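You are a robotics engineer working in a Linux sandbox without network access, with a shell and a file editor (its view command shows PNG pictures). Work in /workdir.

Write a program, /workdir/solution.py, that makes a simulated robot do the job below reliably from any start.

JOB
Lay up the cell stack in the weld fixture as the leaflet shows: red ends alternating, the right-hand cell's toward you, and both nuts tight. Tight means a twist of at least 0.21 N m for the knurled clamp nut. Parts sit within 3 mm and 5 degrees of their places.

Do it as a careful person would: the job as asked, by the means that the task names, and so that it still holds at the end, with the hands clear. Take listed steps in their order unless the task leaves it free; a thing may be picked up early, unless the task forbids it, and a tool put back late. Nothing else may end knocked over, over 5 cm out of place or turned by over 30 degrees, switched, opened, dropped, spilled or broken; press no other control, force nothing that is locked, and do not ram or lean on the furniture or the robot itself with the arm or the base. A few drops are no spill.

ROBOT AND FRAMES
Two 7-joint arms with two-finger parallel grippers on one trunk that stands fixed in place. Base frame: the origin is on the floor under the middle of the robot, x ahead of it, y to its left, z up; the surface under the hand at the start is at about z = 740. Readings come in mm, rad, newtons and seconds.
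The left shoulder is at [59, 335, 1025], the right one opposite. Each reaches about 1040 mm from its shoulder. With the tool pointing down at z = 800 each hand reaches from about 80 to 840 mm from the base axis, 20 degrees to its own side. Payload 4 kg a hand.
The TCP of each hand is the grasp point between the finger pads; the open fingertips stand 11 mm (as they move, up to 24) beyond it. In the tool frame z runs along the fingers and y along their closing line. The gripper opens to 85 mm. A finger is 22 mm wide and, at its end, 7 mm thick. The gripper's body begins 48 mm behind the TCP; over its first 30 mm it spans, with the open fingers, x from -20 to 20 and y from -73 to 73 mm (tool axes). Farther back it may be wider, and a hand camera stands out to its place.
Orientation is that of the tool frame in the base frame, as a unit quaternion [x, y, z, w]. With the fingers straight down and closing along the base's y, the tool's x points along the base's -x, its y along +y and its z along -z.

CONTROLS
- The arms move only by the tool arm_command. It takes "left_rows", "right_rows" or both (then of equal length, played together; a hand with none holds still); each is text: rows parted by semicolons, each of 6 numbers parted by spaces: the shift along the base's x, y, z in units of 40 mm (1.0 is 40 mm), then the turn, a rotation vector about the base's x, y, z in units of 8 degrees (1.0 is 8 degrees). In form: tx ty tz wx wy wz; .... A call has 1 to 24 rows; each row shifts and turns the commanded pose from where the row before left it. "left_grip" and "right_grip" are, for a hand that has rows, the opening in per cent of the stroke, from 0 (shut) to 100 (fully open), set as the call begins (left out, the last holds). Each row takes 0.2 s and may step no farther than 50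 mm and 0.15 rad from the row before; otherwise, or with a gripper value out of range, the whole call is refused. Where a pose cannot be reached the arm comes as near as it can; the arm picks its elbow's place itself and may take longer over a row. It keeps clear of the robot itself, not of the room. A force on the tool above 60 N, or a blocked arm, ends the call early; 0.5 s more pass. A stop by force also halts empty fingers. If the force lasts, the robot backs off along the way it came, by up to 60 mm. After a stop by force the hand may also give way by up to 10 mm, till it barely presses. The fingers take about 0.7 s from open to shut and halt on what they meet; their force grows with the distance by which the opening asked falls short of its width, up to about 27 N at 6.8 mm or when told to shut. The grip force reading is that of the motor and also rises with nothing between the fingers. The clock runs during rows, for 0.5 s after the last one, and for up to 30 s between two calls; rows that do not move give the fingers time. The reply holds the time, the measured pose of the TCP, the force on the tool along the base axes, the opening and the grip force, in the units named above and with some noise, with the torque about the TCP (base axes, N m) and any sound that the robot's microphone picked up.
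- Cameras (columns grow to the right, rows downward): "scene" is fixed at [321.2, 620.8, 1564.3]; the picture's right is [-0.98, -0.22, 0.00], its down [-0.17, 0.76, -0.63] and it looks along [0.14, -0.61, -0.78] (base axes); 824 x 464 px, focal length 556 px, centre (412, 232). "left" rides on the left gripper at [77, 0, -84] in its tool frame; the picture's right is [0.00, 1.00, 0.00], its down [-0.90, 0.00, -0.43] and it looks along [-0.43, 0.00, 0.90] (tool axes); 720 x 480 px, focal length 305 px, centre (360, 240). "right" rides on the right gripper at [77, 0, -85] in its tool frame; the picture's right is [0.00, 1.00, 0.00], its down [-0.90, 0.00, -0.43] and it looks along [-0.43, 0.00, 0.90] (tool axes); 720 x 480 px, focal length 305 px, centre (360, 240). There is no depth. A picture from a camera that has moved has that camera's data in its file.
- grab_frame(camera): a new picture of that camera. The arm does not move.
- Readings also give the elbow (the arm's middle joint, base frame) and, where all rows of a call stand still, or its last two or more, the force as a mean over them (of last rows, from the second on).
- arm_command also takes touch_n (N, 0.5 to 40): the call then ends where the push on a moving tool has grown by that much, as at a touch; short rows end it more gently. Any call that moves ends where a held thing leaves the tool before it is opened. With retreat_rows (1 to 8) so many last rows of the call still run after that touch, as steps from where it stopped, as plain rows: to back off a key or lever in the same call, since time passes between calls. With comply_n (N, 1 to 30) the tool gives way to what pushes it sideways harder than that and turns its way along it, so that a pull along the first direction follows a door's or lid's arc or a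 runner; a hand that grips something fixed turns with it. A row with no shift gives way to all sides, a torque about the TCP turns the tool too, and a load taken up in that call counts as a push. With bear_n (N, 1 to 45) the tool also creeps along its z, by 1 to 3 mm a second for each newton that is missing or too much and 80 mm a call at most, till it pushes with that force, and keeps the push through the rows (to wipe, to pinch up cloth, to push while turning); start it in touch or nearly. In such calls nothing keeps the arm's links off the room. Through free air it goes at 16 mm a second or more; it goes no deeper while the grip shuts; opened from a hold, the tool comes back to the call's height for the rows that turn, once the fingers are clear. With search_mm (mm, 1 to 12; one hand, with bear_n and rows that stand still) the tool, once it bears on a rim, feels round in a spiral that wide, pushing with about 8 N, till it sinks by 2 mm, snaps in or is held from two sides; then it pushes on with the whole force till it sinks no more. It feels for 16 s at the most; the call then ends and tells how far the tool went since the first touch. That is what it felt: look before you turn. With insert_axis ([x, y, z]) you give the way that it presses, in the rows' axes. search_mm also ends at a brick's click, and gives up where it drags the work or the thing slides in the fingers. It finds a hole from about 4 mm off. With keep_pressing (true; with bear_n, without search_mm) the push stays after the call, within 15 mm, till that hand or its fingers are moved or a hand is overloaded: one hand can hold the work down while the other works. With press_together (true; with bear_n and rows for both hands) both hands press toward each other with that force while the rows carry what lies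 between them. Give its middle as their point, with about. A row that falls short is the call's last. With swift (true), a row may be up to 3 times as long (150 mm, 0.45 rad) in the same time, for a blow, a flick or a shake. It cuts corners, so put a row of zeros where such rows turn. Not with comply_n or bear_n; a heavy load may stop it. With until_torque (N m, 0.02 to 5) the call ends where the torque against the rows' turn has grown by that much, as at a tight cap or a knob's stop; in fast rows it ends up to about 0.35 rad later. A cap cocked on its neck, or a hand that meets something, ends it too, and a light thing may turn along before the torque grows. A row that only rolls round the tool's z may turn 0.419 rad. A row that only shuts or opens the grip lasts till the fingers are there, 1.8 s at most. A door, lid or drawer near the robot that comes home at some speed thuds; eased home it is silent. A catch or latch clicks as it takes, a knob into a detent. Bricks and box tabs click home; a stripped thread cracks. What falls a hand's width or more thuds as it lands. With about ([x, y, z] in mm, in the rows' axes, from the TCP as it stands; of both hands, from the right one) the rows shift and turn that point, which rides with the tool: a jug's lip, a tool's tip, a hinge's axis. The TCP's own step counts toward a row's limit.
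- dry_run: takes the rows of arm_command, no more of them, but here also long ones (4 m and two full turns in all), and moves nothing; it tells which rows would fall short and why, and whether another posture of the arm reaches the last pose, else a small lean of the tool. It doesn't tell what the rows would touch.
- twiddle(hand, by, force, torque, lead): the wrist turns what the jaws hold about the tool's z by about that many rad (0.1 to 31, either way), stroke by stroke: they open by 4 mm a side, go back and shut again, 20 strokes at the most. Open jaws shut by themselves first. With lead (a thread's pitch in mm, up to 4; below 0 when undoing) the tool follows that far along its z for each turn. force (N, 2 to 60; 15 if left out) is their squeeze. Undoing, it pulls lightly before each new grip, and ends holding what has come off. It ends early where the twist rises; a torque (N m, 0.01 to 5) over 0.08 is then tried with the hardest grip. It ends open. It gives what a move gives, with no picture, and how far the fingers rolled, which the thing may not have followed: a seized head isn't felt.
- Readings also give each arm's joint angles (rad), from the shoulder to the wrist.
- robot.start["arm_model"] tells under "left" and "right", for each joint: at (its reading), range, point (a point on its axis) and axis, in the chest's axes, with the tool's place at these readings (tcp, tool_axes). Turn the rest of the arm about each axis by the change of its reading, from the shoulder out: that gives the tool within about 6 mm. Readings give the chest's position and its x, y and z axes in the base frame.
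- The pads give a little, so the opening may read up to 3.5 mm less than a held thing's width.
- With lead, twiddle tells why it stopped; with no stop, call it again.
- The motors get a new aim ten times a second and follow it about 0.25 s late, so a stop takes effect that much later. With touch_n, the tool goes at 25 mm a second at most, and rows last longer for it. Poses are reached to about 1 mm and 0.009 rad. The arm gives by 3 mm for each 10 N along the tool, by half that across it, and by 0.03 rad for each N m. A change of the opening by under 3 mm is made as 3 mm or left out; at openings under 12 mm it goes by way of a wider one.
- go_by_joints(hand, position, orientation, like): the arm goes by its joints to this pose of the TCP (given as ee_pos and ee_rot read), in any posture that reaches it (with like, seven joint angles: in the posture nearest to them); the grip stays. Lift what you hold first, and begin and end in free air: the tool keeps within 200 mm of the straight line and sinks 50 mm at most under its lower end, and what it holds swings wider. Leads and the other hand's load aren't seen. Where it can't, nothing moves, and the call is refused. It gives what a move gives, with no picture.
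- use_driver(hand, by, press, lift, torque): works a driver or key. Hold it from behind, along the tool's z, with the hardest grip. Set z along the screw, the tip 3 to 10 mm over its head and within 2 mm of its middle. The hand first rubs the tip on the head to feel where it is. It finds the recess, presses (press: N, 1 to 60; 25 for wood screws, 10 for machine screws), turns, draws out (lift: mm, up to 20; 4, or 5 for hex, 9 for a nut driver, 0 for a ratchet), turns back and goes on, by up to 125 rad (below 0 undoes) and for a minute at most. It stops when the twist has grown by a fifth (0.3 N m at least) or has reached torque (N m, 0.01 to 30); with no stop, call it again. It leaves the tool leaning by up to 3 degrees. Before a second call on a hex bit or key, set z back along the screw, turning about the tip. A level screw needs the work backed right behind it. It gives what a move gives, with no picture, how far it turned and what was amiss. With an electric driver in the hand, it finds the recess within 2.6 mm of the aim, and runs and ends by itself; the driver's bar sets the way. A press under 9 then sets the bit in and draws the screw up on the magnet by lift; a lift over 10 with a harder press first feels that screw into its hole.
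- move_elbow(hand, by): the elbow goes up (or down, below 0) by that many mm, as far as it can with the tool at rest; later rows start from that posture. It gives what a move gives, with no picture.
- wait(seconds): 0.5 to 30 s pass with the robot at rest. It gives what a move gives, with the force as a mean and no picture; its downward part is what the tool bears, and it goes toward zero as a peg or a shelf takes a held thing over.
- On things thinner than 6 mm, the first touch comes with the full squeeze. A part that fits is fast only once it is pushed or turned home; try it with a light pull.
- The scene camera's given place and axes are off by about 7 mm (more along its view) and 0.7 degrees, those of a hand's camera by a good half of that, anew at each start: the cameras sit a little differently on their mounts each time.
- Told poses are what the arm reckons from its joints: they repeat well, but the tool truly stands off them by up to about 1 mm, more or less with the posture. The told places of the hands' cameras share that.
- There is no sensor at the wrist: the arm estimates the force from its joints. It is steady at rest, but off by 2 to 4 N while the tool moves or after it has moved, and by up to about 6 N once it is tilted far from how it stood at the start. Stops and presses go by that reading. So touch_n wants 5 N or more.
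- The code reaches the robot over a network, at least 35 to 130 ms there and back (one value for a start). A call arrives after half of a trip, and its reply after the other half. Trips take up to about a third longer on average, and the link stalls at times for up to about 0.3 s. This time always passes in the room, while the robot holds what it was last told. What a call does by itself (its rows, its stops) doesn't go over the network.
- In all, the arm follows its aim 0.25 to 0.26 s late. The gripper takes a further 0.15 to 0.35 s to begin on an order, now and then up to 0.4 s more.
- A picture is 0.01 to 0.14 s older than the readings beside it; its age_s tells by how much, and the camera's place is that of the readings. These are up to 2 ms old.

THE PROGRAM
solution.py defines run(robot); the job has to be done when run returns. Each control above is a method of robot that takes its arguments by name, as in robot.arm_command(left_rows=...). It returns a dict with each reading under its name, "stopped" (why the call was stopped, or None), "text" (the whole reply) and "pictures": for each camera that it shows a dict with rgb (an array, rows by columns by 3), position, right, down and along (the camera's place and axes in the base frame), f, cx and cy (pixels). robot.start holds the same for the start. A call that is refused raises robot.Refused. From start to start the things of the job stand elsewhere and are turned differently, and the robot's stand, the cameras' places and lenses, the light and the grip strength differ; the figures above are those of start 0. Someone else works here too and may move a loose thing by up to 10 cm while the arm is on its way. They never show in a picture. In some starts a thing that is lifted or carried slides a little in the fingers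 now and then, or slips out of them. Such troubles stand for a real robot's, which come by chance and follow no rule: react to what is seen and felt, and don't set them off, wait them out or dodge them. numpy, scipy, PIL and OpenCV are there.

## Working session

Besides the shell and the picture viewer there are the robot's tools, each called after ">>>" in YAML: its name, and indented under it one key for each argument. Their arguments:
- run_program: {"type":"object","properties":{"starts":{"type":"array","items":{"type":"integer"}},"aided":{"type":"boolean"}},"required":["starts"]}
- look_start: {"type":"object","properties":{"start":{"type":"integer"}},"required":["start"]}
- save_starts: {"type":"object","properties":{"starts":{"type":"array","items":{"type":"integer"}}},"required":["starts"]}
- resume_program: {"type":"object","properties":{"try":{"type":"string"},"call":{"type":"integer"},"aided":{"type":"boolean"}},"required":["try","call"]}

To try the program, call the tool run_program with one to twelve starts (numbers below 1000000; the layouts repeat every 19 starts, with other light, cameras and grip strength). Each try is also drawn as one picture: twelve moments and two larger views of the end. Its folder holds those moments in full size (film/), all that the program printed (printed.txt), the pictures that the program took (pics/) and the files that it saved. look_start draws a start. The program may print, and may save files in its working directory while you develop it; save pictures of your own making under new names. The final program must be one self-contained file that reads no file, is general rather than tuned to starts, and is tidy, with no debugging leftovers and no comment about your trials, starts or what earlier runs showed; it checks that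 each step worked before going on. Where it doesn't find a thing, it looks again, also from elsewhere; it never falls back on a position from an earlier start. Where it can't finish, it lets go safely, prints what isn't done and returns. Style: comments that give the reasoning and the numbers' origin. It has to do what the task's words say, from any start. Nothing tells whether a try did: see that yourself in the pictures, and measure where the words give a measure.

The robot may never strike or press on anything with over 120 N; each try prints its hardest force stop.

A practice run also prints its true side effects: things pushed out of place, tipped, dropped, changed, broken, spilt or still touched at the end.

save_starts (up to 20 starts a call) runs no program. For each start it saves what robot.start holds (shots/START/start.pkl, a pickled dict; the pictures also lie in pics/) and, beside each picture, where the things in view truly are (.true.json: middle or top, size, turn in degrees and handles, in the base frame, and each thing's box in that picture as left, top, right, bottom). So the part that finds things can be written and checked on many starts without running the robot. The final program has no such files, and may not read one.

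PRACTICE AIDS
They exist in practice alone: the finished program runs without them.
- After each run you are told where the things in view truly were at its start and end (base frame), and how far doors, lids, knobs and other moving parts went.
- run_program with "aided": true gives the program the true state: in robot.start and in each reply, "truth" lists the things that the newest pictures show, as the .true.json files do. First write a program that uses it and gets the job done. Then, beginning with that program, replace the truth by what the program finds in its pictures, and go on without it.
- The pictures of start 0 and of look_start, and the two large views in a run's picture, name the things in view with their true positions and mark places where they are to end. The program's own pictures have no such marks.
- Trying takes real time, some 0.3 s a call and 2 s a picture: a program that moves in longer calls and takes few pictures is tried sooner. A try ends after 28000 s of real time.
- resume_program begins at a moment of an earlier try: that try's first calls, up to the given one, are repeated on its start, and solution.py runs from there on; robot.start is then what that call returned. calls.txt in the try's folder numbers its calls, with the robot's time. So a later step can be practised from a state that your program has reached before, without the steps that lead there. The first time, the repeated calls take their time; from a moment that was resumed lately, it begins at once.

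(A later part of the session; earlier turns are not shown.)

```bash
cd /workdir/dev; sed -n 272,318p p80*.py; cat p50*.py
```

```text
            raise
        self.busy, self.move, giver.load = taker, taking, None
        giver.grip(opening(move.grasp.width, 20))
        self.withdraw(giver)
        return taking

    def withdraw(self, hand):
        hand.move(hand.aim @ pose((0, 0, -100)), 15.0)
        self.park(hand)

    # ------------------------------------------------------------ setting down

    def gauge(self, move, view):
        """Measures how the thing sits in the fingers."""
        hand, thing = move.hand, move.thing
        T = held_pose(view, thing.kind, thing.pose, move.grasp.frame)
        log('  in hand', show(inv(thing.pose @ move.grasp.frame) @ T @ move.grasp.frame), 'w', hand.width)  # dbg
        note('gauge', move, view, out=T)  # dbg
        thing.pose, hand.hold = T, inv(T) @ view.tool

    def witness(self, move):
        """Has the other hand look at a held sheet or cell from the side. Its own camera sees it
        end on, and can hardly tell how far along it is held."""
        hand, other, thing = move.hand, self.other(move.hand), move.thing
        hand.travel(hand.aloft(move.goal @ hand.hold))
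        hand.picture()
        with contextlib.suppress(Trouble):
            other.travel(other.overlooking(thing.middle, 140, 270 * other.sign, 48), OPEN)
        view = other.picture()
        self.park(other)
        T = side_pose(view, thing.kind, thing.pose, move.grasp.frame, [(make_fingers(hand.width), hand.tool)])
        log('  witness', show(inv(thing.pose @ move.grasp.frame) @ T @ move.grasp.frame), 'TRUTH', true_near(view.truth, thing.kind, T))  # dbg
        note('witness', move, view, out=T)  # dbg
        hand.hold = move.grasp.squared(inv(T) @ hand.tool)

    def sight(self, move):
        """Takes a picture, and from it measures both the thing and its goal, so that the
        camera's and the arm's errors drop out. The busbars go by the carrier's windows."""
        view = move.hand.picture()
        # Close over the comb, a sheet's foot can't be told from the slot behind it.
        if move.thing.kind not in SHEETS:
            self.gauge(move, view)
        anchor = self.bench.of(CARRIER)[0] if move.thing.kind in BUSBARS else self.fixture
        T, (edges,) = settle([view], anchor.kind, anchor.pose, (1, 1, 1, 0.1, 0.1, 0.2), 2, self.bench.others(anchor),
                             pose(carry(anchor.pose, (0, 0, 60 * (anchor.kind is FIXTURE)))))
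        seen = T @ inv(self.fixture.pose @ pose((0, 0, CARRIER_Z * (anchor.kind is CARRIER)))) @ move.goal
        log('  anchor', round(edges, 2), show(inv(move.goal) @ seen), 'miss', show(inv(seen) @ move.thing.pose))  # dbg


# ---------------------------------------------------------------- the arms

class Trouble(Exception):
    """A step did not work out as it should."""


class FellShort(Trouble):
    """An arm's joints did not get it to its aim."""


DOWN = pose(pitch=180)
UPPER_ARM, FOREARM, WRIST = 421.0, 314.0, 309.5     # shoulder, elbow, wrist, TCP (from arm_model)
ARM = UPPER_ARM + FOREARM - 15                      # the elbow is never quite straight
OPEN = 85.0
CLEAR_Z = BENCH_Z + 150     # 20 mm over the studs and the finished stack
# The last joint turns the tool through 350 degrees from the forearm's line. The elbow swings
# outward more readily than inward, which puts the middle of that a little under a half turn.
MID_TURN = 167.5
# A hand rests out of the other's way and higher than the leaflet, with its upper arm well off the
# vertical, where the shoulder could flip. The joint angles are those with the elbow straight up.
REST, REST_JOINTS = (450, 480, 1080, 0, 0, 90), [-0.35, 0.25, 0.0, 1.45, 0.0, 1.44, 1.92]


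def stance(numbers):
    """A tool pose from its place, its lean (a level rotation vector) and its turn, in degrees."""
    return nudge([*numbers[:5], 0]) @ pose(yaw=numbers[5]) @ DOWN


class Hand:
    """One arm. Its aim is kept in the frame of its own camera's pictures, so that what is seen
    can be commanded directly, whatever the told poses are off by."""

    def __init__(self, robot, side):
        self.robot, self.side = robot, side
        self.sign = 1 if side == 'left' else -1
        self.shoulder = np.array([59, 335 * self.sign, 1025.0])
        self.rest = stance(np.multiply(REST, (1, self.sign) * 3))
        self.errors = np.zeros(12)          # see View.correct
        self.told_error = np.zeros(3)
        self.far_x = math.inf               # it crosses the bench no farther out than this
        self.load = self.hold = None        # the thing it holds, and the tool's pose in that thing's frame
        self.held_width = 0.0
        self.note(robot.start)
        self.aim = self.tool

    def note(self, reply):
        self.reply = reply
        self.width = reply[self.side + '_width']
        self.joints = np.degrees(reply[self.side + '_joint angles'])
        self.force = np.array(reply[self.side + '_wrist_force'], float)  # dbg

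    def call(self, control, **arguments):
        """Runs one of the robot's controls that move the arm."""
        try:
            self.note(control(**arguments))
        except self.robot.Refused as refusal:
            raise Trouble('a move of the %s arm was refused: %s' % (self.side, refusal))

    @property
    def tool(self):
        """The measured pose of the TCP."""
        T = pose(self.reply[self.side + '_ee_pos'] + self.told_error)
        T[:3, :3] = Rotation.from_quat(self.reply[self.side + '_ee_rot']).as_matrix()
        return T

    def numbers(self, T, near=None):
        """The inverse of stance, with the turn counted near a given one, or else so that the last
        joint is within its range. The forearm points some 30 degrees inward as a rule."""
        axis = np.cross(-Z, T[:3, 2])
        lean = axis / max(norm(axis), 1e-9) * math.degrees(math.atan2(norm(axis), -T[2, 2]))
        near = self.sign * (self.turn(T) - 30) if near is None else near
        return np.array([*T[:3, 3], *lean[:2], near + wrap(yaw_of(nudge([0, 0, 0, *-lean]) @ T) - near)])

    @property
    def stand(self):
        """The numbers of the aim, with the turn counted as the last joint is wound now."""
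        return self.numbers(self.aim, self.sign * (150 - self.joints[6]))

    def slack(self, T, mass=0.0):
        """By how many mm a tool pose is within the arm's length and, with a load of so many kg,
        within its strength: the shoulder stalls at a moment of about 3500 kg mm, toward which the
        arm's own 4.2 kg count at the wrist (three quarters) and at the TCP."""
        tool = T[:3, 3] - self.shoulder
        wrist = tool - WRIST * T[:3, 2]
        moment = 3.13 * norm(wrist[:2]) + (1.04 + mass) * norm(tool[:2])
        return min(ARM - norm(wrist), (3400 - moment) / 4.2)

    def turn(self, T):
        """The tool's turn from the forearm as seen along the tool, with the elbow straight up."""
        wrist = T[:3, 3] - WRIST * T[:3, 2] - self.shoulder
        way, far = unit(wrist), norm(wrist)
        along = (UPPER_ARM ** 2 - FOREARM ** 2 + far ** 2) / (2 * far)
        elbow = along * way + math.sqrt(max(UPPER_ARM ** 2 - along ** 2, 0)) * unit(Z - way * way[2])
        x, y, _ = (wrist - elbow) @ T[:3, :3]
        return MID_TURN + wrap(self.sign * math.degrees(math.atan2(-y, -x)) - MID_TURN)

    def turn_left(self, T):
        """About how many degrees the last joint is from the nearer end of its range."""
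        return MID_TURN - abs(self.turn(T) - MID_TURN)

    def in_reach(self, T, about, mass=0.0, most=60):
        """The pose leant about a point, wrist toward the shoulder, till the arm is long enough."""
        axis = unit(np.cross(T[:3, 2], about - self.shoulder))
        for lean in range(most + 1):
            leant = nudge([*about, *axis * lean]) @ shifted(T, -about)
            if self.slack(leant, mass) >= 0:
                break
        return leant

    def aloft(self, T):
        """The pose over T at which the fingers and their load clear all that is on the bench."""
        bulk = solids([(make_gripper(round(self.width)), np.eye(4))] + ([(self.load.kind, inv(self.hold))] if self.load else []))
        for _ in range(3):
            T = shifted(T, max(0, CLEAR_Z - bounds(moved(bulk, T))[0][:, 2].min()) * Z)
            T = self.in_reach(T, T[:3, 3], self.load.kind.mass if self.load else 0)
        return T

    def path(self, goals, pace):
        """Poses, one for each row, from the aim through goals given as numbers. A leg starts and
        ends gently; a row is at most pace mm long, and turns by a fifth as many degrees."""
        poses = [self.aim]
        for a, b in zip([self.stand, *goals], goals):
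            length = max(norm(b[:3] - a[:3]), 5 * norm(b[3:] - a[3:])) / pace
            count = math.ceil(length) + (2 if length > 1.3 else 1)
            steps = np.minimum(np.minimum(np.arange(count), np.arange(count)[::-1]) + 1, 2)
            poses += [stance(a + (b - a) * share) for share in np.cumsum(steps) / steps.sum()]
        return poses

    @staticmethod
    def rows(poses):
        return ';'.join(' '.join('%.6f' % n for n in (*(b[:3, 3] - a[:3, 3]) / 40, *turn_of(b @ inv(a)) / 8))
                        for a, b in zip(poses, poses[1:]))

    def command(self, poses, width=None, **options):
        """Plays the poses as rows. Tells whether they ran to their end."""
        if width is not None:
            options[self.side + '_grip'] = float(np.clip(100 * width / OPEN, 0, 100))
        for i in range(0, len(poses) - 1, 24):
            part = poses[i:i + 25]
            self.call(self.robot.arm_command, **{self.side + '_rows': self.rows(part)}, **options)
            self.aim = part[-1]
            if self.reply['stopped']:
                self.aim = self.tool
            if self.load and self.lost_load():
                raise Trouble('the %s slipped out of the fingers' % self.load.kind.name)
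            if self.reply['stopped']:
                return False
        return True

    def lost_load(self):
        return self.width < self.held_width - 2

    def follow(self, poses, width=None):
        """Goes through free air, and checks that it got there."""
        if not self.command(poses, width):
            raise Trouble('the %s arm was stopped: %s' % (self.side, self.reply['stopped']))
        miss = inv(self.aim) @ self.tool
        if norm(miss[:3, 3]) > 8 or norm(turn_of(miss)) > 3:
            log('  SHORT', self.side, self.numbers(self.aim), show(miss), self.joints)  # dbg
            self.aim = self.tool
            raise FellShort('the %s arm fell short of its aim' % self.side)

    def line(self, goal, pace):
        """The path to a pose close by, turning the short way round."""
        return self.path([self.numbers(goal, self.stand[5])], pace)

    def move(self, goal, pace=30.0, width=None):
        self.follow(self.line(goal, pace), width)

    def feel(self, goal, force=7.0, pace=4.0):
        """Goes slowly toward a pose, and tells whether it touched something on the way."""
        return not self.command(self.line(goal, pace), touch_n=force)

    def cross(self, goal, width):
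        """Goes to over a pose at a clear height. A long way or turn keeps off the leaflet."""
        ends = self.stand, self.numbers(self.aloft(goal), self.numbers(goal)[5])
        long = norm((ends[1] - ends[0])[[0, 1, 5]] * (1, 1, 2)) > 120
        way = [np.r_[self.far_x, end[1:]] for end in ends if long and end[0] > self.far_x]
        self.follow([self.aim] + [self.aloft(T) for T in self.path([*way, ends[1]], 33.0)[1:]], width)

    def travel(self, goal, width=None):
        """Goes up, across and down to a pose; the fingers change their opening up there."""
        change = self.numbers(goal, self.stand[5]) - self.stand
        if width is None and norm(change[:2]) < 10 and norm(change[3:]) < 10:
            self.move(goal)
            return
        if norm(self.aloft(self.aim) - self.aim) > 1:
            self.move(self.aloft(self.aim))
        if self.twisted and not self.load:
            self.untwist()
        try:
            self.cross(goal, width)
        except FellShort:
            self.untwist()
            self.cross(goal, width)
        if norm(self.aim - goal) > 1:
            self.move(goal)

    @property
    def twisted(self):
        """Whether the shoulder or the wrist has flipped over, which leaves it little range."""
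        return np.abs(self.joints[[0, 2]]).max() > 100 or abs(self.joints[4]) > 150 or self.joints[5] < 0

    def untwist(self):
        """Goes to rest by the joints, if there is a way. That may sag by 50 mm, so it starts from high up."""
        log('  UNTWIST', self.side, self.joints, self.stand, self.load.kind.name if self.load else '')  # dbg
        with contextlib.suppress(FellShort):
            self.move(self.aloft(shifted(self.aim, max(REST[2] - self.aim[2, 3], 0) * Z)))
        if self.aloft(shifted(self.aim, -50 * Z))[2, 3] < self.aim[2, 3] - 49:
            with contextlib.suppress(Trouble):
                self.call(self.robot.go_by_joints, hand=self.side, position=self.rest[:3, 3].tolist(), like=REST_JOINTS,
                          orientation=Rotation.from_matrix(self.rest[:3, :3]).as_quat().tolist())
                self.aim = self.tool
        log('  untwisted', self.joints, self.stand)  # dbg

    def grip(self, width):
        self.command([self.aim] * 2, width)

    def allows(self, goals):
        """Asks the robot whether its joints can follow a way through these poses."""
        poses = self.path([self.numbers(goal) for goal in goals], 400.0)
        with contextlib.suppress(self.robot.Refused):       # a way that is too long to be asked about
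            return 'fall short' not in self.robot.dry_run(**{self.side + '_rows': self.rows(poses[:25])})['text']
        return True

    def picture(self):
        view = View(self.robot.grab_frame(camera=self.side)['pictures'][self.side], self.width, self.errors)
        self.told_error = self.told_error + view.tool[:3, 3] - self.tool[:3, 3]
        self.aim = view.tool
        if self.load:
            self.load.pose = view.tool @ inv(self.hold)
        return view

    def overlooking(self, target, height, yaw, lean=0.0):
        """A pose from which the camera, so many mm above a point, has it in the open part of its
        picture, between the fingers and the near edge."""
        T = pose(yaw=yaw) @ pose(pitch=-lean) @ DOWN
        sight = T[:3, :3] @ MOUNT[:3, :3] @ (0, -0.2, 1)
        T = shifted(T, target + sight * height / sight[2] - T[:3, :3] @ MOUNT[:3, 3])
        return self.aloft(self.in_reach(T, target))
```

```bash
cd /workdir/dev; cat lg2.sh; ls ../runs | tail -20; ./lg2.sh 033_start49 300 360 220 | head -70
```

```text
#!/bin/bash
# lg2.sh RUN from to : filtered log
grep -v "  new\|spot\|  rack\|calibrated\|anchor\|  held\|hover\|inspect\|not allowed\|TRUTH gauge\|in hand" ../runs/$1/log.txt | awk -F'[][ ]' -v a=$2 -v b=$3 '$2>=a && $2<=b' | cut -c1-${4:-220}
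029_start36
029_start37
029_start38
029_start39
029_start40
029_start41
030_start42
030_start43
030_start44
030_start45
030_start46
030_start47
031_start42
032_start46
033_start48
033_start49
033_start50
033_start51
033_start52
033_start53
[308 719s]   sighting cell [650. 164. 740.] 0.11 (607.87 227.33 789.27 | 90.94 -10.39 89.69) TRUTH [([691.0, 228.0, 854.0], 90, 34.0), ([682.0, 284.0, 793.0], 0, -90.0), ([682.0, 226.0, 793.0], 0, -90.0), ([682.0, 168.0,
[317 758s]   sighting cell [742. 276. 740.] 0.11 (757.08 224.64 790.04 | -92.30 7.74 89.38) TRUTH [([691.0, 228.0, 854.0], 90, 34.0), ([682.0, 284.0, 793.0], 0, -90.0), ([682.0, 226.0, 793.0], 0, -90.0), ([682.0, 168.0, 
[319 780s] cell 3 from the right RESCUE  right cost 5.0 place side [  0   0  91   0   0 180] w 26 depth 14.0 lean 12 (736.15 237.50 853.56 | 89.97 0.18 -78.31) -> (646.18 0.61 754.00 | 0.00 0.00 -179.96)
[325 795s]   way False (-1.51 5.30 -1.01 | -0.71 -0.28 -0.19) [-2.8 -3.2  3.9]
[326 801s]   gripped 22.4 12.7 [-0.7 -2.3 12.8] (-1.50 -4.19 -0.45 | 0.66 -0.17 0.22)
[328 804s]   SHORT right [614.97 208.54 853.36  36.02 -82.64 113.53] (2.66 -10.14 3.38 | 0.46 0.30 0.38) [ 97.   117.91  98.61  91.62   1.2  -15.58 149.31]
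[328 804s] TROUBLE the right arm fell short of its aim
[329 806s]   SHORT right [619.11 207.43 958.61  35.76 -83.25 112.85] (-5.84 15.21 -3.37 | -1.33 -0.77 -0.47) [ 97.29 106.    98.09  96.49   9.91 -23.09 153.32]
[329 806s] TROUBLE the right arm fell short of its aim
[330 807s]   UNTWIST right [ 97.29 104.28  98.38  96.77  11.4  -23.72 153.61] [613.81 211.63 957.29  36.33 -81.55 114.09] 
[332 817s]   untwisted [-20.28  14.5    1.2   83.31  -0.17  82.1  111.5 ] [ 448.41 -480.77 1078.11   -0.24   -0.08  -89.84]
```

```bash
cd /workdir/dev; ./lg2.sh 033_start49 150 700 260 | grep -v "sighting\|  forget\|  check" | head -90; cat ../runs/033_start49/calls.txt | sed -n 318,332p | cut -c1-200
```

```text
[154 276s]   gripped 8.1 23.0 [ 2.5 -0.8  1.4] (0.01 0.20 -0.06 | -0.10 -0.27 -0.09)
[168 293s]   fed False short 0 (0.05 0.26 -1.66 | -0.07 -0.17 0.13) [ 1.5 -1.6  2.9]
[175 302s]   seated [0.58 0.6 ] 0.59 (-0.07 0.06 -1.78 | 0.09 -0.32 0.03) [0.59 0.55 0.51 0.14 0.15 0.15 0.3  0.3 ]
[177 311s] cell 3 from the right   left cost 2.5 place side [  0   0  91   0   0 180] w 26 depth 14.0 lean 6 (681.36 342.40 745.36 | -0.02 -0.17 0.05) -> (646.18 0.61 754.00 | 0.00 0.00 -179.96)
[185 324s]   gripped 26.4 22.9 [ 2.4 -0.9  1. ] (0.20 0.27 -0.14 | 0.06 -0.04 0.07)
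[187 327s] INJECT drop cell 6 31
[190 332s] TROUBLE the cell slipped out of the fingers
[199 350s]   FORGET cell (681.55 285.12 745.09 | 0.40 -0.24 0.16) [0.05 0.05 0.09] False
[199 350s]   FORGET cell (681.21 226.60 745.25 | -0.02 -0.13 0.07) [0.06 0.11 0.09 0.1 ] False
[199 350s]   FORGET cell (681.34 169.42 745.49 | 0.62 -0.14 0.00) [0.07 0.08 0.1 ] False
[319 780s] cell 3 from the right RESCUE  right cost 5.0 place side [  0   0  91   0   0 180] w 26 depth 14.0 lean 12 (736.15 237.50 853.56 | 89.97 0.18 -78.31) -> (646.18 0.61 754.00 | 0.00 0.00 -179.96)
[325 795s]   way False (-1.51 5.30 -1.01 | -0.71 -0.28 -0.19) [-2.8 -3.2  3.9]
[326 801s]   gripped 22.4 12.7 [-0.7 -2.3 12.8] (-1.50 -4.19 -0.45 | 0.66 -0.17 0.22)
[328 804s]   SHORT right [614.97 208.54 853.36  36.02 -82.64 113.53] (2.66 -10.14 3.38 | 0.46 0.30 0.38) [ 97.   117.91  98.61  91.62   1.2  -15.58 149.31]
[328 804s] TROUBLE the right arm fell short of its aim
[329 806s]   SHORT right [619.11 207.43 958.61  35.76 -83.25 112.85] (-5.84 15.21 -3.37 | -1.33 -0.77 -0.47) [ 97.29 106.    98.09  96.49   9.91 -23.09 153.32]
[329 806s] TROUBLE the right arm fell short of its aim
[330 807s]   UNTWIST right [ 97.29 104.28  98.38  96.77  11.4  -23.72 153.61] [613.81 211.63 957.29  36.33 -81.55 114.09] 
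[332 817s]   untwisted [-20.28  14.5    1.2   83.31  -0.17  82.1  111.5 ] [ 448.41 -480.77 1078.11   -0.24   -0.08  -89.84]
[442 1192s] STAGE cell RESCUE  left cost 5.3 place side [ 0  0 91  0  0  0] w 26 depth 14.0 lean 12 (736.50 238.23 854.86 | 93.45 0.04 -81.61) -> (426.19 -14.71 740.00 | 0.00 0.00 90.00)
[444 1229s]   SHORT left [612.9  224.01 847.37  -5.92 -93.18 -94.39] (-0.13 25.38 -1.06 | -0.51 0.06 0.06) [ 78.32 119.12  71.22 134.19 -33.52 -61.82 173.89]
[444 1229s] TROUBLE the left arm fell short of its aim
[445 1232s]   SHORT left [610.33 223.71 966.58  -5.87 -93.69 -94.39] (-0.98 -9.68 1.91 | 0.57 -0.12 -0.02) [ 72.42 109.78  86.12 141.   -14.61 -71.1  168.28]
[445 1232s] TROUBLE the left arm fell short of its aim
[446 1233s]   UNTWIST left [ 72.02 108.69  87.2  141.41 -13.18 -71.79 168.28] [612.83 222.71 963.6   -6.01 -93.11 -94.49] 
[448 1248s]   untwisted [-20.    14.73   2.01  83.08  -0.69  82.39 112.13] [ 448.63  480.31 1079.14   -0.16    0.     89.84]
[550 1600s] STAGE cell RESCUE  right cost 6.8 place side [ 32   0  91   0   0 180] w 26 depth 26.0 lean 0 (739.12 238.92 854.95 | 93.49 0.01 -80.73) -> (426.19 -14.71 740.00 | 0.00 0.00 90.00)
[553 1610s]   SHORT right [623.29 187.59 847.47  15.06 -92.27  99.26] (-1.80 -22.17 3.32 | 0.95 0.33 0.77) [ 60.39  75.4   -0.69  79.58 127.43  79.53 109.32]
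[553 1610s] TROUBLE the right arm fell short of its aim
[554 1612s]   SHORT right [624.94 189.69 970.02  14.65 -93.29  98.12] (3.82 22.28 -1.98 | -0.92 0.04 -0.68) [ 59.99  64.97  -1.09  85.49 126.51  76.09 113.79]
[554 1612s] TROUBLE the right arm fell short of its aim
[665 1965s] STAGE cell RESCUE  left cost 6.8 place side [-32   0  91   0   0   0] w 26 depth 26.0 lean 0 (739.10 238.78 855.16 | 93.50 0.26 -80.64) -> (426.18 5.29 740.00 | 0.00 0.00 90.00)
[667 1997s]   SHORT left [612.94 250.46 847.81  15.17 -92.26 -80.92] (1.24 21.93 0.54 | -0.26 0.00 0.06) [ 85.2  119.4   73.91 130.81 -28.3  -38.1  172.17]
[667 1997s] TROUBLE the left arm fell short of its aim
[668 1999s]   UNTWIST left [ 79.81 109.49  88.81 137.91  -6.42 -47.61 165.18] [611.97 251.45 965.53  15.22 -92.52 -80.98] 
[670 2015s]   untwisted [-19.48  14.38   2.29  83.42  -0.69  81.99 111.78] [ 448.87  478.95 1079.13    0.     -0.16   90.  ]
318 779.5 s arm_command
319 779.7 s dry_run
320 786.0 s arm_command
321 789.2 s arm_command
322 791.0 s arm_command
323 791.2 s grab_frame
324 793.0 s arm_command
325 795.0 s arm_command
326 800.7 s arm_command
327 803.0 s arm_command
328 804.0 s arm_command
329 805.9 s arm_command
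330 806.9 s arm_command
331 808.9 s arm_command
332 817.3 s go_by_joints
```

```bash
cd /workdir/dev; cat p70*.py
```

```text
# ---------------------------------------------------------------- the leaflet's steps

class Place:
    """Where a thing belongs. entry: how far it slides down its guides; thread: how far it is
    screwed down after that."""

    def __init__(self, name, kind, at, entry, yaw=0, thread=0.0):
        self.name, self.kind, self.pose, self.entry, self.thread = name, kind, pose(at, yaw), entry, thread
        self.move = None        # the move that has filled it
        self.doubts = 0         # how often a thing was found not to sit right in it

    def seats(self, T):
        """All the poses in which the thing sits right, with the fixture at T."""
        return [T @ self.pose @ pose(yaw=turn) for turn in range(0, 360, self.kind.period or 90)]

    def guides(self, thing, fixture):
        """Whether a thing is in this place's guides, however far down."""
        miss = min((inv(T) @ thing.pose for T in self.seats(fixture)), key=lambda miss: norm(turn_of(miss)))
        return (norm(carry(miss, self.kind.height * Z)[:2]) < 4 and -3 < miss[2, 3] < self.entry + self.thread
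                and (norm(turn_of(miss)) if self.kind.period else tilt_of(miss)) < 6)


CARRIER_Z, TERMINAL_Z, NUT_Z = FLOOR + 91, FLOOR + 94.8, FLOOR + 99.5


def make_steps():
    """The leaflet's steps 2 to 6. The robot stands on the fixture's -x side, so the right-hand
    cell is the one at -y, and its red end is toward the robot at a turn of 180 degrees."""
    sides = (('left', 1), ('right', -1))
    sheets = [Place('middle separator', SEPARATOR, (0, 0, FLOOR), COMB_TOP - FLOOR)]
    sheets += [Place(side + ' separator', SEPARATOR, (0, a * PITCH, FLOOR), COMB_TOP - FLOOR) for side, a in sides]
    sheets += [Place(side + ' plate', PLATE, (0, a * PLATE_Y, FLOOR), COMB_TOP - FLOOR) for side, a in sides]
    # The cells that have to be turned round go first, while the separators can still give way.
    cells = [Place('cell %d from the right' % (n + 1), CELL, (0, (n - 1.5) * PITCH, FLOOR), PLATE.height, 180 * (1 - n % 2))
             for n in (2, 0, 1, 3)]
    carrier = [Place('carrier', CARRIER, (0, 0, CARRIER_Z), STUD_TOP - CARRIER_Z)]
    nuts = [Place(side + ' nut', NUT, (0, a * STUD_Y, NUT_Z), 3, thread=STUD_TOP - 3 - NUT_Z) for side, a in sides]
    bars = [Place('far %s bridge' % side, BRIDGE, (TERMINAL_X, a * PITCH, TERMINAL_Z), 5) for side, a in sides]
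    bars += [Place('near bridge', BRIDGE, (-TERMINAL_X, 0, TERMINAL_Z), 5),
             Place('black lug', BLACK_LUG, (-TERMINAL_X, 1.5 * PITCH, TERMINAL_Z), 5),
             Place('red lug', RED_LUG, (-TERMINAL_X, -1.5 * PITCH, TERMINAL_Z), 5)]
    return sheets, cells, carrier, nuts, bars


# ---------------------------------------------------------------- ways to hold a thing

PICK_PLAY, PUT_PLAY = 14.0, 8.0


def opening(width, play):
    """Openings under 12 mm are reached by way of a wider one, so none is used."""
    return min(max(14.0, width + play), OPEN)


class Grasp:
    """A way to hold a thing. side is a pose on its surface, with z pointing out of it: the fingers
    close along its y and reach `depth` mm past it. lean tips the wrist toward the camera's side.
    use: 'place' if the thing can go into its place so, 'lift' if it can only be taken elsewhere
    or handed over, 'raise' if it can only be tipped upright."""

    def __init__(self, kind, side, width, depth, lean, cost, use, sink=0.0):
        self.kind, self.side, self.width, self.depth, self.lean = kind, side, width, depth, lean
        self.cost, self.use = cost, use
        self.sink = sink            # how much deeper the fingers feel for what is behind a thin edge
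        self.frame = side @ pose((0, 0, -depth / 2))
        # The fingers are 22 mm wide, so with a lean it is their corner that reaches the depth.
        sine, cosine = abs(math.sin(math.radians(lean))), math.cos(math.radians(lean))
        beyond = max(0, depth / 2 - 11 * sine) / max(cosine, 1e-6)
        aside = math.copysign(max(0, 11 - depth / max(2 * sine, 1e-6)), lean)
        self.pose = self.frame @ pose(pitch=-lean) @ DOWN @ pose((-aside, 0, beyond - fingertip(width)))
        self.out = self.pose[:3, :3].T @ side[:3, 2]        # away from the thing, in the tool frame
        self.way = [pose(self.out * (depth + 8)), np.eye(4)]
        self.pick, self.span = self.pose, width             # the same while the thing still lies

    def squared(self, hold):
        """The pads square a thing up, so of the tool's pose on it only the place and the pitch
        in their plane are left open."""
        T = inv(self.frame) @ hold
        return self.frame @ pose((T[0, 3], 0, T[2, 3]), pitch=math.degrees(math.atan2(-T[0, 2], -T[2, 2]))) @ DOWN

    def slanted(self, roll):
        """The same for a sheet that leans too far for the fingers to get in line with it. They
        straddle its rim at an angle, and it swings into line between them as it is lifted."""
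        cosine, across = math.cos(math.radians(roll)), self.depth * math.tan(math.radians(roll))
        grasp = copy.copy(self)
        grasp.pick = self.side @ pose(roll=roll) @ pose(-across / 2 * Y) @ inv(self.side) @ self.pose
        grasp.span, grasp.cost = abs(across) + self.width / cosine, self.cost + 1 + (roll / 30) ** 2
        return grasp

    def hooked(self, sign):
        """The same for a thing that only just fits between the fingers: tilted by 10 degrees, one
        finger comes down beside it and pushes it along, while the other is lowered behind it."""
        tip = np.array([0, sign * OPEN / 2, fingertip(OPEN)])
        tilted = pose(tip, roll=10 * sign) @ pose(-tip)
        grasp = copy.copy(self)
        grasp.way = [shifted(tilted, self.out * (self.depth + 8) + 4 * sign * Y), shifted(tilted, 4 * sign * Y),
                     shifted(tilted, -sign * Y), pose(-4 * sign * Y)]
        return grasp


def top_grasps(kind, sides, depths, best_lean, x=0.0, leans=range(-48, 49, 6)):
    """From above. sides: the turn of the fingers, and the thing's width there. A bridge's block
    is held well enough across its corners to be taken out of a tight spot, and so is a cell near one end."""
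    return [Grasp(kind, pose((x, 0, kind.height), yaw), width, depth, lean,
                  abs(lean - best_lean) / 12 + (lean / 25) ** 4 + depths.index(depth) + abs(x) / 20 + 3 * askew,
                  'lift' if askew or abs(x) * kind.mass > 25 else 'place')
            for yaw, width in sides for askew in [kind is BRIDGE and yaw % 90 > 0] for depth in depths for lean in leans]


def rim_grasps(kind, width, depth, leans=range(-45, 46, 15)):
    """By its faces, anywhere round the rim of a sheet or a cell."""
    half = kind.boxes[0][1][0]
    grasps = [grasp for x in (-60, -32, 32, 60) for grasp in top_grasps(kind, ((0, width), (180, width)), (depth,), 0, x, leans)]
    sides = [(pose((x, 0, 0), roll=180), x) for x in (-60, -32, 0, 32, 60)]
    sides += [(pose((a * half, 0, kind.height / 2 + z), pitch=90 * a), half) for a in (-1, 1) for z in (-24, 0, 24)]
    return grasps + [Grasp(kind, side @ pose(yaw=yaw), width, depth, lean, abs(x) / 20 + (lean / 40) ** 2, 'lift')
                     for side, x in sides for yaw in (0, 180) for lean in leans]


def slanted_grasps(kind, width):
    return [grasp.slanted(a * roll) for grasp in rim_grasps(kind, width, 14, (-15, 0, 15)) for a in (-1, 1) for roll in (20, 35, 50)]


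def edge_grasps(kind, width, thickness):
    """Across a sheet that lies on its face, with the fingertips 1.5 mm short of what it lies on,
    or, where it lies hollow, past it."""
    grasps = []
    for a, x, yaw, lean in itertools.product((-1, 1), range(-48, 49, 16), (0, 180), range(-30, 31, 10)):
        side = pose((x, a * thickness / 2, kind.height / 2), roll=-90 * a) @ pose(yaw=yaw)
        cost = 2 + abs(x) / 25
        grasps.append(Grasp(kind, side, width, thickness - 1.5, lean, cost + abs(lean) / 4, 'lift', 6 * (thickness < 5)))
        grasps += [Grasp(kind, side, width, thickness + abs(lean) / 3, lean, cost + abs(lean) / 20, 'lift')] * (lean != 0)
        # Where one edge is propped up, the tool stays more upright, so as not to dig in at the other.
        for roll in (-24, -14, 14, 24) * (abs(lean) < 25):
            sine, cosine = math.sin(math.radians(abs(roll))), math.cos(math.radians(roll))
            high = width * sine + thickness * cosine
            grasps.append(Grasp(kind, side @ pose(-thickness / 2 * Z, roll=roll) @ pose(high / 2 * Z),
                                width * cosine + thickness * sine, high - 1.5, lean, cost + 2 + abs(lean) / 10, 'lift', 3))
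    return [one for grasp in grasps for one in ([grasp] if grasp.width < OPEN - 4 else map(grasp.hooked, (-1, 1)))]


def terminal_grasps():
    """A lying cell is too wide for the hand, but a terminal stands out by 3 mm, which is enough to
    raise it by. The fingers' corners come to its middle, where it can swing between them."""
    return [Grasp(CELL, pose((a * TERMINAL_X, 0, 94.2), yaw), 20, 2.2, lean, (90 - abs(lean)) / 15, 'raise', 2.5)
            for a in (-1, 1) for yaw in (90, 270) for lean in (-88, -75, -60, -45, 45, 60, 75, 88)]


ROUND = range(0, 360, 30)
GRASPS = {SEPARATOR: top_grasps(SEPARATOR, ((0, 3), (180, 3)), (22,), 18),
          PLATE: top_grasps(PLATE, ((0, 8), (180, 8)), (19.5, 11.5), 18),
          CELL: top_grasps(CELL, ((0, 26), (180, 26)), (14,), 12),
          CARRIER: top_grasps(CARRIER, ((90, 22), (270, 22)), (14,), 0),
          NUT: top_grasps(NUT, [(yaw, 30) for yaw in ROUND], (11.5,), 0),
          BRIDGE: top_grasps(BRIDGE, [(yaw, norm(np.abs(pose(yaw=yaw)[:2, 1]) @ (24, 16))) for yaw in ROUND], (12.5,), 0),
          RED_LUG: top_grasps(RED_LUG, [(yaw, 15.5) for yaw in ROUND], (14.7,), 0),
          BLACK_LUG: top_grasps(BLACK_LUG, [(yaw, 15.5) for yaw in ROUND], (14.7,), 0)}
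# Further ones for things that have fallen.
RESCUES = {SEPARATOR: rim_grasps(SEPARATOR, 3, 18) + slanted_grasps(SEPARATOR, 3) + edge_grasps(SEPARATOR, 80, 3),
           PLATE: rim_grasps(PLATE, 8, 18) + slanted_grasps(PLATE, 8) + edge_grasps(PLATE, 84, 8),
           CELL: rim_grasps(CELL, 26, 26) + terminal_grasps(),
           BRIDGE: [Grasp(BRIDGE, pose(yaw=yaw, roll=180), 24 if yaw % 180 else 52, 12, lean, 0, 'lift')
                    for yaw in range(0, 360, 90) for lean in range(-60, 61, 12)],
           # The pads touch a nut's rim only along one line, so it is their corners that are set on that.
           NUT: [Grasp(NUT, pose(6 * Z, yaw, roll=180) @ pose(3 * np.sign(lean) * X), 30, 7.5, lean, 0, 'lift')
                 for yaw in ROUND for lean in range(-54, 55, 12)]}


def strain(hand, T, kind):
    """A cost for coming near the end of the arm's reach or of its last joint's range."""
    slack = hand.slack(T, kind.mass)
    left = hand.turn_left(T) if slack >= 0 else -90
    if left < -10:
        return math.inf
    return max(0, 2 - slack / 20) + max(0, 2 - left / 8) + hand.turn(T) / 600


def clearance(poses, widths, obstacles):
    """The least room that the gripper has at these poses and openings; none if it is in the bench."""
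    boxes = solids([(make_gripper(width), T) for T in poses for width in widths])
    return gap(boxes, obstacles, 10.0) if bounds(boxes)[0][:, 2].min() > BENCH_Z - 1 else 0


def crowding(room):
    return math.inf if room < 1.0 else max(0, 8 - room) / 3


def pick_pose(hand, grasp, T):
    """A far thing may be taken a little askew; the fingers square it up as they shut."""
    return hand.in_reach(T @ grasp.pick, carry(T, grasp.frame[:3, 3]), grasp.kind.mass, 8)


def pick_costs(hands, bench, thing, obstacles):
    """What it costs to take up a thing, for each hand and grasp that can."""
    kind, T, costs = thing.kind, thing.pose, {}
    for hand, grasp in itertools.product(hands, GRASPS[kind] + RESCUES.get(kind, []) * thing.fallen):
        tool = T @ grasp.pick
        if tool[2, 2] > (0.1 if grasp.pick is grasp.pose else -0.7) or hand.slack(tool, kind.mass) < -45:
            continue
        tool = pick_pose(hand, grasp, T)
        cost = grasp.cost + strain(hand, tool, kind) + norm(turn_of(inv(tool) @ T @ grasp.pick))
        cost += 3 * bench.snags_at(tool)
        widths = grasp.width, opening(grasp.span, PICK_PLAY)
        room = clearance([tool], widths, obstacles) if cost < math.inf else 0
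        if thing.fallen and room >= 1:
            way = [tool @ step for step in grasp.way]
            above = [shifted(way[0], z * Z) for z in range(0, 140, 20)]
            room = min(room, clearance(way + above, widths[1:], obstacles), 4 * clearance(above, widths[1:], solids([(kind, T)])))
            cost += 4 * (1 + tool[2, 2]) ** 2
        if room >= 1:
            costs[hand, grasp] = cost + crowding(room)
    return costs


def put_costs(holds, T, entry, obstacles, short=0.0):
    """The same for setting a thing down at T, or letting it go so many mm short of that."""
    costs = {}
    for hand, grasp in holds:
        tool = T @ grasp.pose
        cost = strain(hand, shifted(tool, (entry + 15) * Z), grasp.kind) if tool[2, 2] < -0.4 else math.inf
        if cost < math.inf:
            cost += crowding(clearance([shifted(tool, short * Z)], (grasp.width, opening(grasp.width, PUT_PLAY)), obstacles))
        if cost < math.inf:
            costs[hand, grasp] = cost
    return costs


def place_costs(holds, place, fixture, obstacles):
    """For each hand and grasp: (the cost of filling a place, the thing's pose there)."""
    # A nut is spun down about the tool's axis, and the wrist needs room to turn.
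    holds = [(hand, grasp) for hand, grasp in holds if grasp.use == 'place' and not (place.kind is NUT and grasp.lean)]
    ways = {}
    for T in place.seats(shifted(fixture, place.thread * Z)):
        for (hand, grasp), cost in put_costs(holds, T, place.entry, obstacles, 20 * (place.kind is CELL)).items():
            if place.kind is NUT:
                cost += (170 - hand.turn_left(T @ grasp.pose)) / 40
            ways.setdefault((hand, grasp), []).append((cost, T))
    return ways


# ---------------------------------------------------------------- ways to move a thing

class Move:
    """A hand takes a thing from its origin to a goal: its place, a free spot, or, with relay,
    the other hand, which then takes it to its place."""

    def __init__(self, cost, hand, grasp, thing, goal, place=None, relay=False, swing=0.0):
        self.cost, self.hand, self.grasp, self.thing, self.swing = cost, hand, grasp, thing, swing
        self.goal, self.place, self.relay, self.rescue = goal, place, relay, thing.fallen
        self.origin = thing.pose        # where it is put down if the move can't be finished


AWKWARD = 7.0       # an easy move costs 0 to 3


class Planner:
    """The moves that there are for one thing, as the bench stands."""

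    def __init__(self, hands, bench, thing, shift=None):
        self.hands, self.bench, self.kind = hands, bench, thing.kind
        self.thing = thing if shift is None else Thing(thing.kind, shifted(thing.pose, shift))      # as it would lie after a push
< truncated lines 264-278 >
...ixture, self.obstacles).items() if self.is_free(place)
                for cost, T in ways for turn in [hand.numbers(T @ grasp.pose)[5] - hand.numbers(self.thing.pose @ grasp.pick)[5]]]

    def arrivals(self, place):
        """The moves that would have brought it to a place in whose guides it is already."""
        holds = list(itertools.product(self.hands, GRASPS[self.kind]))
        return [Move(grasp.cost + cost, hand, grasp, self.thing, T, place)
                for (hand, grasp), ways in place_costs(holds, place, self.fixture, self.obstacles).items() for cost, T in ways]

    def indirect(self, place):
        return self.staging(place) + (self.rolling() + self.raising() + self.relays(place) if self.thing.fallen else [])

    def free_spots(self, rest):
        """Poses on bare mat with room round them, those nearest to the fixture's front first."""
        low, high = bounds(solids([(self.kind, rest)]))
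        low, high = low.min(0) - 12, high.max(0) + 12
        foot = np.array(list(itertools.product(np.arange(low[0], high[0] + 4, 5), np.arange(low[1], high[1] + 4, 5), [0])))
        places = carry(self.fixture, list(itertools.product(range(-300, 61, 20), range(-400, 501, 20), [0])))
        places = places[np.argsort(np.linalg.norm(places - carry(self.fixture, (-190, 0, 0)), axis=1))]
        yaws = range(0, 360 if tilt_of(self.thing.pose) > 8 else self.kind.period or 90, 90)
        bare = np.array([self.bench.is_bare(places[:, None] + carry(pose(yaw=yaw), foot)).all(1) for yaw in yaws])
        for i, j in zip(*np.nonzero(bare.T)):
            T = pose(places[i], yaws[j]) @ rest
            if gap(solids([(self.kind, T)]), self.obstacles) > 20:
                yield T

    def staging(self, place):
        """Upright onto a free spot, from which it can go to its place. Sheets don't stand by themselves."""
        finals = place_costs(list(itertools.product(self.hands, GRASPS[self.kind])), place, self.fixture, self.obstacles)
        moves, spots = [], 0
        for T in itertools.islice(self.free_spots(np.eye(4)), 200 * bool(self.lifts and finals and self.kind not in SHEETS)):
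            puts = put_costs(self.lifts, T, 0, self.obstacles)
            again = pick_costs(self.hands, self.bench, Thing(self.kind, T), self.obstacles) if puts else {}
            rest = min((again[hold] + cost for hold in again for cost, _ in finals.get(hold, ())), default=None)
            if rest is not None:
                moves += [Move(self.picks[hold] + cost + rest, *hold, self.thing, T) for hold, cost in puts.items()]
                spots += 1
                if spots == 12:
                    break
        return moves

    def rolling(self):
        """A bridge or a nut that lies on its back is first set on its side, with its top toward a hand."""
        moves, half = [], {BRIDGE: 12, NUT: 14.65}.get(self.kind)
        if not half or tilt_of(self.thing.pose) < 110:
            return moves
        for side in (pose(half * Z, pitch=90), pose(half * Z, pitch=-90)):
            for T in itertools.islice(self.free_spots(side), 8):
                again = pick_costs(self.hands, self.bench, Thing(self.kind, T), self.obstacles)
                rest = min((cost for (_, grasp), cost in again.items() if grasp.use == 'place'), default=math.inf)
                for hand, grasp in self.lifts if rest < math.inf else ():
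                    # A nut can be set down at any turn: that at which the fingers are level.
                    goal = T @ pose(yaw=-yaw_of(grasp.side) * (self.kind is NUT))
                    moves += [Move(self.lifts[hand, grasp] + cost + rest + abs(abs(grasp.lean) - 45) / 10, hand, grasp, self.thing, goal)
                              for cost in put_costs([(hand, grasp)], goal, 0, self.obstacles).values()]
        return moves

    def raising(self):
        """A lying cell is tipped up about the lower edge of its foot."""
        moves = []
        for (hand, grasp), cost in self.picks.items():
            arc = rising(self.thing.pose) if grasp.use == 'raise' else ()
            if not arc or gap(solids([(CELL, T) for T in arc[3:]]), self.obstacles) < -2:
                continue
            for swing in np.linspace(0, grasp.lean, 4):
                tools = swung(arc, grasp.pose, swing)
                tools.append(shifted(tools[-1], 30 * Z))
                more = max(strain(hand, T, CELL) for T in tools) + crowding(clearance(tools, (34,), self.obstacles))
                if more < math.inf:
                    moves.append(Move(cost + more + 3 + abs(swing) / 30, hand, grasp, self.thing, arc[-1], swing=swing))
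        return moves

    def takings(self, taker, place):
        """The second halves of a hand-over, best first."""
        grasps = [grasp for grasp in GRASPS[self.kind] + RESCUES[self.kind]
                  if grasp.pick is grasp.pose and grasp.lean in (-30, -15, 0, 12, 15, 24, 30)]
        moves = [Move(cost + grasp.cost, taker, grasp, self.thing, T, place) for (_, grasp), ways
                 in place_costs([(taker, grasp) for grasp in grasps], place, self.fixture, self.obstacles).items()
                 for cost, T in [min(ways, key=lambda way: way[0])]]
        return sorted(moves, key=lambda move: move.cost)

    def meetings(self, giver, hold, width, takings):
        """(cost, the thing's pose, taking) for handing it over above the fixture. Both tools lean
        alike, each with its wrist on its own side."""
        found, grip = [], solids([(make_gripper(w), hold @ pose((0, 0, -z))) for w, z in ((width, 0), (OPEN, 0), (OPEN, 40))])
        for taking in takings:
            grasp = taking.grasp
            room = gap(solids([(make_gripper(grasp.width + 20), grasp.pose @ pose((0, 0, -z))) for z in (0, 30)]), grip, 15)
            a, b = hold[:3, 2], grasp.pose[:3, 2]
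            if room < 4 or a @ b > 0.7:
                continue
            left, up = unit(b - a) * giver.sign, -unit(a + b + 1e-3 * np.cross(a, X))
            up = unit(up - left * (up @ left))
            level = np.eye(4)
            level[:3, :3] = np.cross(left, up), left, up
            for yaw, pitch in itertools.product((0, -25, 25), (0, -20, -40)):
                T = pose((self.fixture[0, 3] - 30, 0, CLEAR_Z + 90), yaw, pitch) @ level @ pose(-self.kind.height / 2 * Z)
                cost = strain(giver, T @ hold, self.kind) + strain(taking.hand, T @ grasp.pose, self.kind)
                if cost < math.inf:
                    found.append((cost + taking.cost + (15 - room) / 5 + (abs(yaw) + abs(pitch + 20)) / 40, T, taking))
        return sorted(found, key=lambda one: one[0])

    def relays(self, place):
        """To the other hand, which can take it as it has to be held for its place."""
        moves = []
        for giver, taker in (self.hands, self.hands[::-1]) if self.kind in (*SHEETS, CELL) and self.is_free(place) else ():
            grasps = sorted((grasp for hand, grasp in self.lifts if hand is giver), key=lambda grasp: self.picks[giver, grasp])
            takings = self.takings(taker, place) if grasps else []
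            for grasp in grasps[:12]:
                moves += [Move(self.picks[giver, grasp] + cost + 2, giver, grasp, self.thing, T, place, relay=True)
                          for cost, T, _ in self.meetings(giver, grasp.pose, grasp.width, takings)[:1]]
        return moves

    def refuge(self, hand, grasp, otherwise):
        """Where it can be put down from a grasp: in a free slot of its rack, or on the mat any way up."""
        slots = [thing.pose @ pose((0, y, RACK_FLOOR), yaw) for thing in self.bench.things if thing.kind in RACKS
                 for y, _, kind in thing.kind.slots if kind is self.kind for yaw in (0, 180)]
        turns = dict.fromkeys((a * pitch, a * roll) for pitch, roll in self.kind.rests for a in (1, -1))
        rests = [shifted(on_mat(self.kind, pose(pitch=pitch, roll=roll)), -BENCH_Z * Z) for pitch, roll in turns]
        for T in itertools.chain(slots, *[itertools.islice(self.free_spots(rest), 24) for rest in rests]):
            if gap(solids([(self.kind, T)]), self.obstacles) > -1 and put_costs([(hand, grasp)], T, 30, self.obstacles):
                return T
        return otherwise

    def clearing(self):
        """Out of a tight spot in which it can't be held as it should be, to be taken anew."""
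        holds = sorted(self.lifts, key=self.lifts.get)[:6 * self.thing.fallen]
        return [Move(self.lifts[hold], *hold, self.thing, T) for hold in holds for T in [self.refuge(*hold, None)] if T is not None]

    def pushers(self, frame, far):
        """(cost, hand, opening, first and last tool pose, downward force) for pushing it so far along
        a frame's x. The fingers' narrow sides push, as low as they can; for a wide thing they are apart."""
        bulk = solids([(self.kind, self.thing.pose)])
        low, high = bounds(moved(bulk, inv(frame)))
        width, behind = 45 * (high[:, 1].max() - low[:, 1].min() > 70), low[:, 0].min() - 18
        for hand, turn, lean in itertools.product(self.hands, (0, 180), (0, 20, -20)):
            for z, back in itertools.product(np.arange(max(BENCH_Z + 2 + abs(lean) / 5 - frame[2, 3], -26), 1, 6), (0, 20)):
                tools = [poking(hand, frame @ pose((x, 0, z), turn, lean), width)
                         for x in np.linspace(behind - back, behind + far + 7, 3 + far // 20)]
                above = [shifted(tools[0], up * Z) for up in range(0, 140, 20)]
                cost = abs(lean) / 20 + 3 * self.bench.snags_at(tools[0]) + max(strain(hand, tools[n], NUT) for n in (0, -1))
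                if cost < math.inf and min(clearance(above, (width,), bulk), clearance(tools + above, (width,), self.obstacles)) > 2:
                    yield cost, hand, width, tools[0], tools[-1], 0
                    break

    def draggers(self, frame, far):
        """The same for sliding a thing along under the shut fingertips. It has to lie face up, and
        not slope down that way, or they would slide off. If it sinks on the way, they follow."""
        bulk, face = solids([(self.kind, self.thing.pose)]), self.thing.pose[:3, 1] * np.sign(self.thing.pose[2, 1])
        if self.kind not in (*SHEETS, CELL) or face[2] < 0.65 or face @ frame[:3, 0] > 0.15:
            return
        flat = bounds(bulk)[0][:, 2].min() + 2 * self.kind.boxes[0][1][1] + 2 - frame[2, 3]
        for hand, turn, lean in itertools.product(self.hands, range(0, 360, 90), (0, 20, -20)):
            tools = [poking(hand, frame @ pose((x, 0, z), turn, lean), 0)
                     for x, z in ((0, 30), (0, 90), (0, 15), (far / 2, flat + 15), (far, flat + 4), (far, 30))]
            cost = 3 + abs(lean) / 10 + 3 * self.bench.snags_at(tools[0]) + max(strain(hand, tools[n], NUT) for n in (0, -1))
            if cost < math.inf and min(clearance(tools[:1], (0,), bulk), clearance(tools, (0,), self.obstacles)) > 2:
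                yield cost, hand, 0, tools[0], tools[-1], 12 + 10 * self.kind.mass

    def pushes(self):
        """Pushes toward the open mat and to where the fingers have room, best first. What lies
        high up is pushed only till it juts out."""
        middle, bulk = self.thing.middle, solids([(self.kind, self.thing.pose)])
        foot, touch = bounds(bulk)[0][:, 2].min(), min(gap(bulk, self.obstacles), 0) - 2.5
        rest = shifted(self.thing.pose, -np.r_[middle[:2], foot])
        spots = np.array([carry(T, (0, 0, self.kind.height / 2)) for T in self.free_spots(rest)]).reshape(-1, 3)
        found = []
        for yaw in [*range(0, 360, 15 if self.kind in SMALL else 45), *yaw_of(self.thing.pose) + np.arange(0, 360, 90)]:
            frame, blocked = pose(middle, yaw), False
            for far in range(40, 41 if foot > BENCH_Z + 30 else 201, 40):
                blocked = min(gap(moved(bulk, pose(frame[:3, 0] * (far - n) + 1.5 * Z)), self.obstacles) for n in (0, 25)) < touch
                if blocked and far > 40:
                    break
                left = np.linalg.norm((spots - carry(frame, (far, 0, 0)))[:, :2], axis=1).min(initial=400)
                ways, after = [*self.pushers(frame, far), *self.draggers(frame, far)], 20
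                if ways and not blocked:
                    there = Planner(self.hands, self.bench, self.thing, frame[:3, 0] * far)
                    after = min([after, *there.lifts.values(), *(move.cost for move in there.raising())])
                found += [(cost + left / 30 + after / 3 + far * (1 + 3 * max(frame[0, 0], 0)) / 200 + 3 * blocked, *push)
                          for cost, *push in ways]
                if blocked:
                    break
        return sorted(found, key=lambda one: one[0])

    def way_out(self, grasp):
        """A first step, straight up or toward the hand, after which the thing can rise freely."""
        T = self.thing.pose
        steps = [50 * unit(Z + share * (T @ grasp.side)[:3, 2]) for share in (0, 0.5, 2)]
        return max(steps, key=lambda step: min(-1, gap(solids([(self.kind, shifted(T, by)) for by in (
            step / 4, step / 2, step, step + 30 * Z, step + 60 * Z)]), self.obstacles)))


def poking(hand, T, width):
    """The tool's pose with its fingertips at T, leaning as far as the arm's length needs."""
    return hand.in_reach(T @ DOWN @ pose(-fingertip(width) * Z), T[:3, 3], most=40)


def rising(T):
    """The poses of a lying cell as it is tipped upright, or none if its foot's edge isn't level."""
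    edge = min(carry(T, [(0, y, 0) for y in (-13, 13)]), key=lambda point: point[2])
    if abs(T[2, 0]) > 0.1 or not 30 < tilt_of(T) < 100:
        return []
    turn = unit(np.cross(T[:3, 2], Z)) * tilt_of(T)
    return [nudge([*edge, *turn * share]) @ shifted(T, -edge) for share in np.linspace(0, 1, 16)]


def swung(arc, hold, swing):
    """The tool's poses along an arc, on which its lean is lessened by so many degrees about the
    fingers' corners. It bears down a little, so that the cell's foot stays on the mat."""
    corner = np.array([math.copysign(11, swing), 0, fingertip(20)])
    return [shifted(T @ hold @ pose(corner, pitch=swing * n / (len(arc) - 1)) @ pose(-corner), -min(n / 2, 1.5) * Z)
            for n, T in enumerate(arc)]


def hemmed_in(hands, bench, fixture, places):
    """The low things that will be much harder to get at, if at all, once the stack stands beside them."""
    stack = [(place.kind, place.seats(fixture)[0]) for place in places if place.kind in (PLATE, CELL, CARRIER)]
    for thing in [thing for kind in SMALL for thing in bench.loose(kind)]:
        now = bench.others(thing)
        later = stack + [(kind, T) for kind, T in now if kind not in (*SHEETS, CELL, CARRIER)]
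        costs = [min(pick_costs(hands, bench, thing, solids(some)).values(), default=99) for some in (now, later)]
        log("  hemmed?", thing.kind.name, costs) if costs[1] > 4 else 0  # dbg
        if costs[1] > min(costs[0] + 2.5, 98):
            yield thing
```

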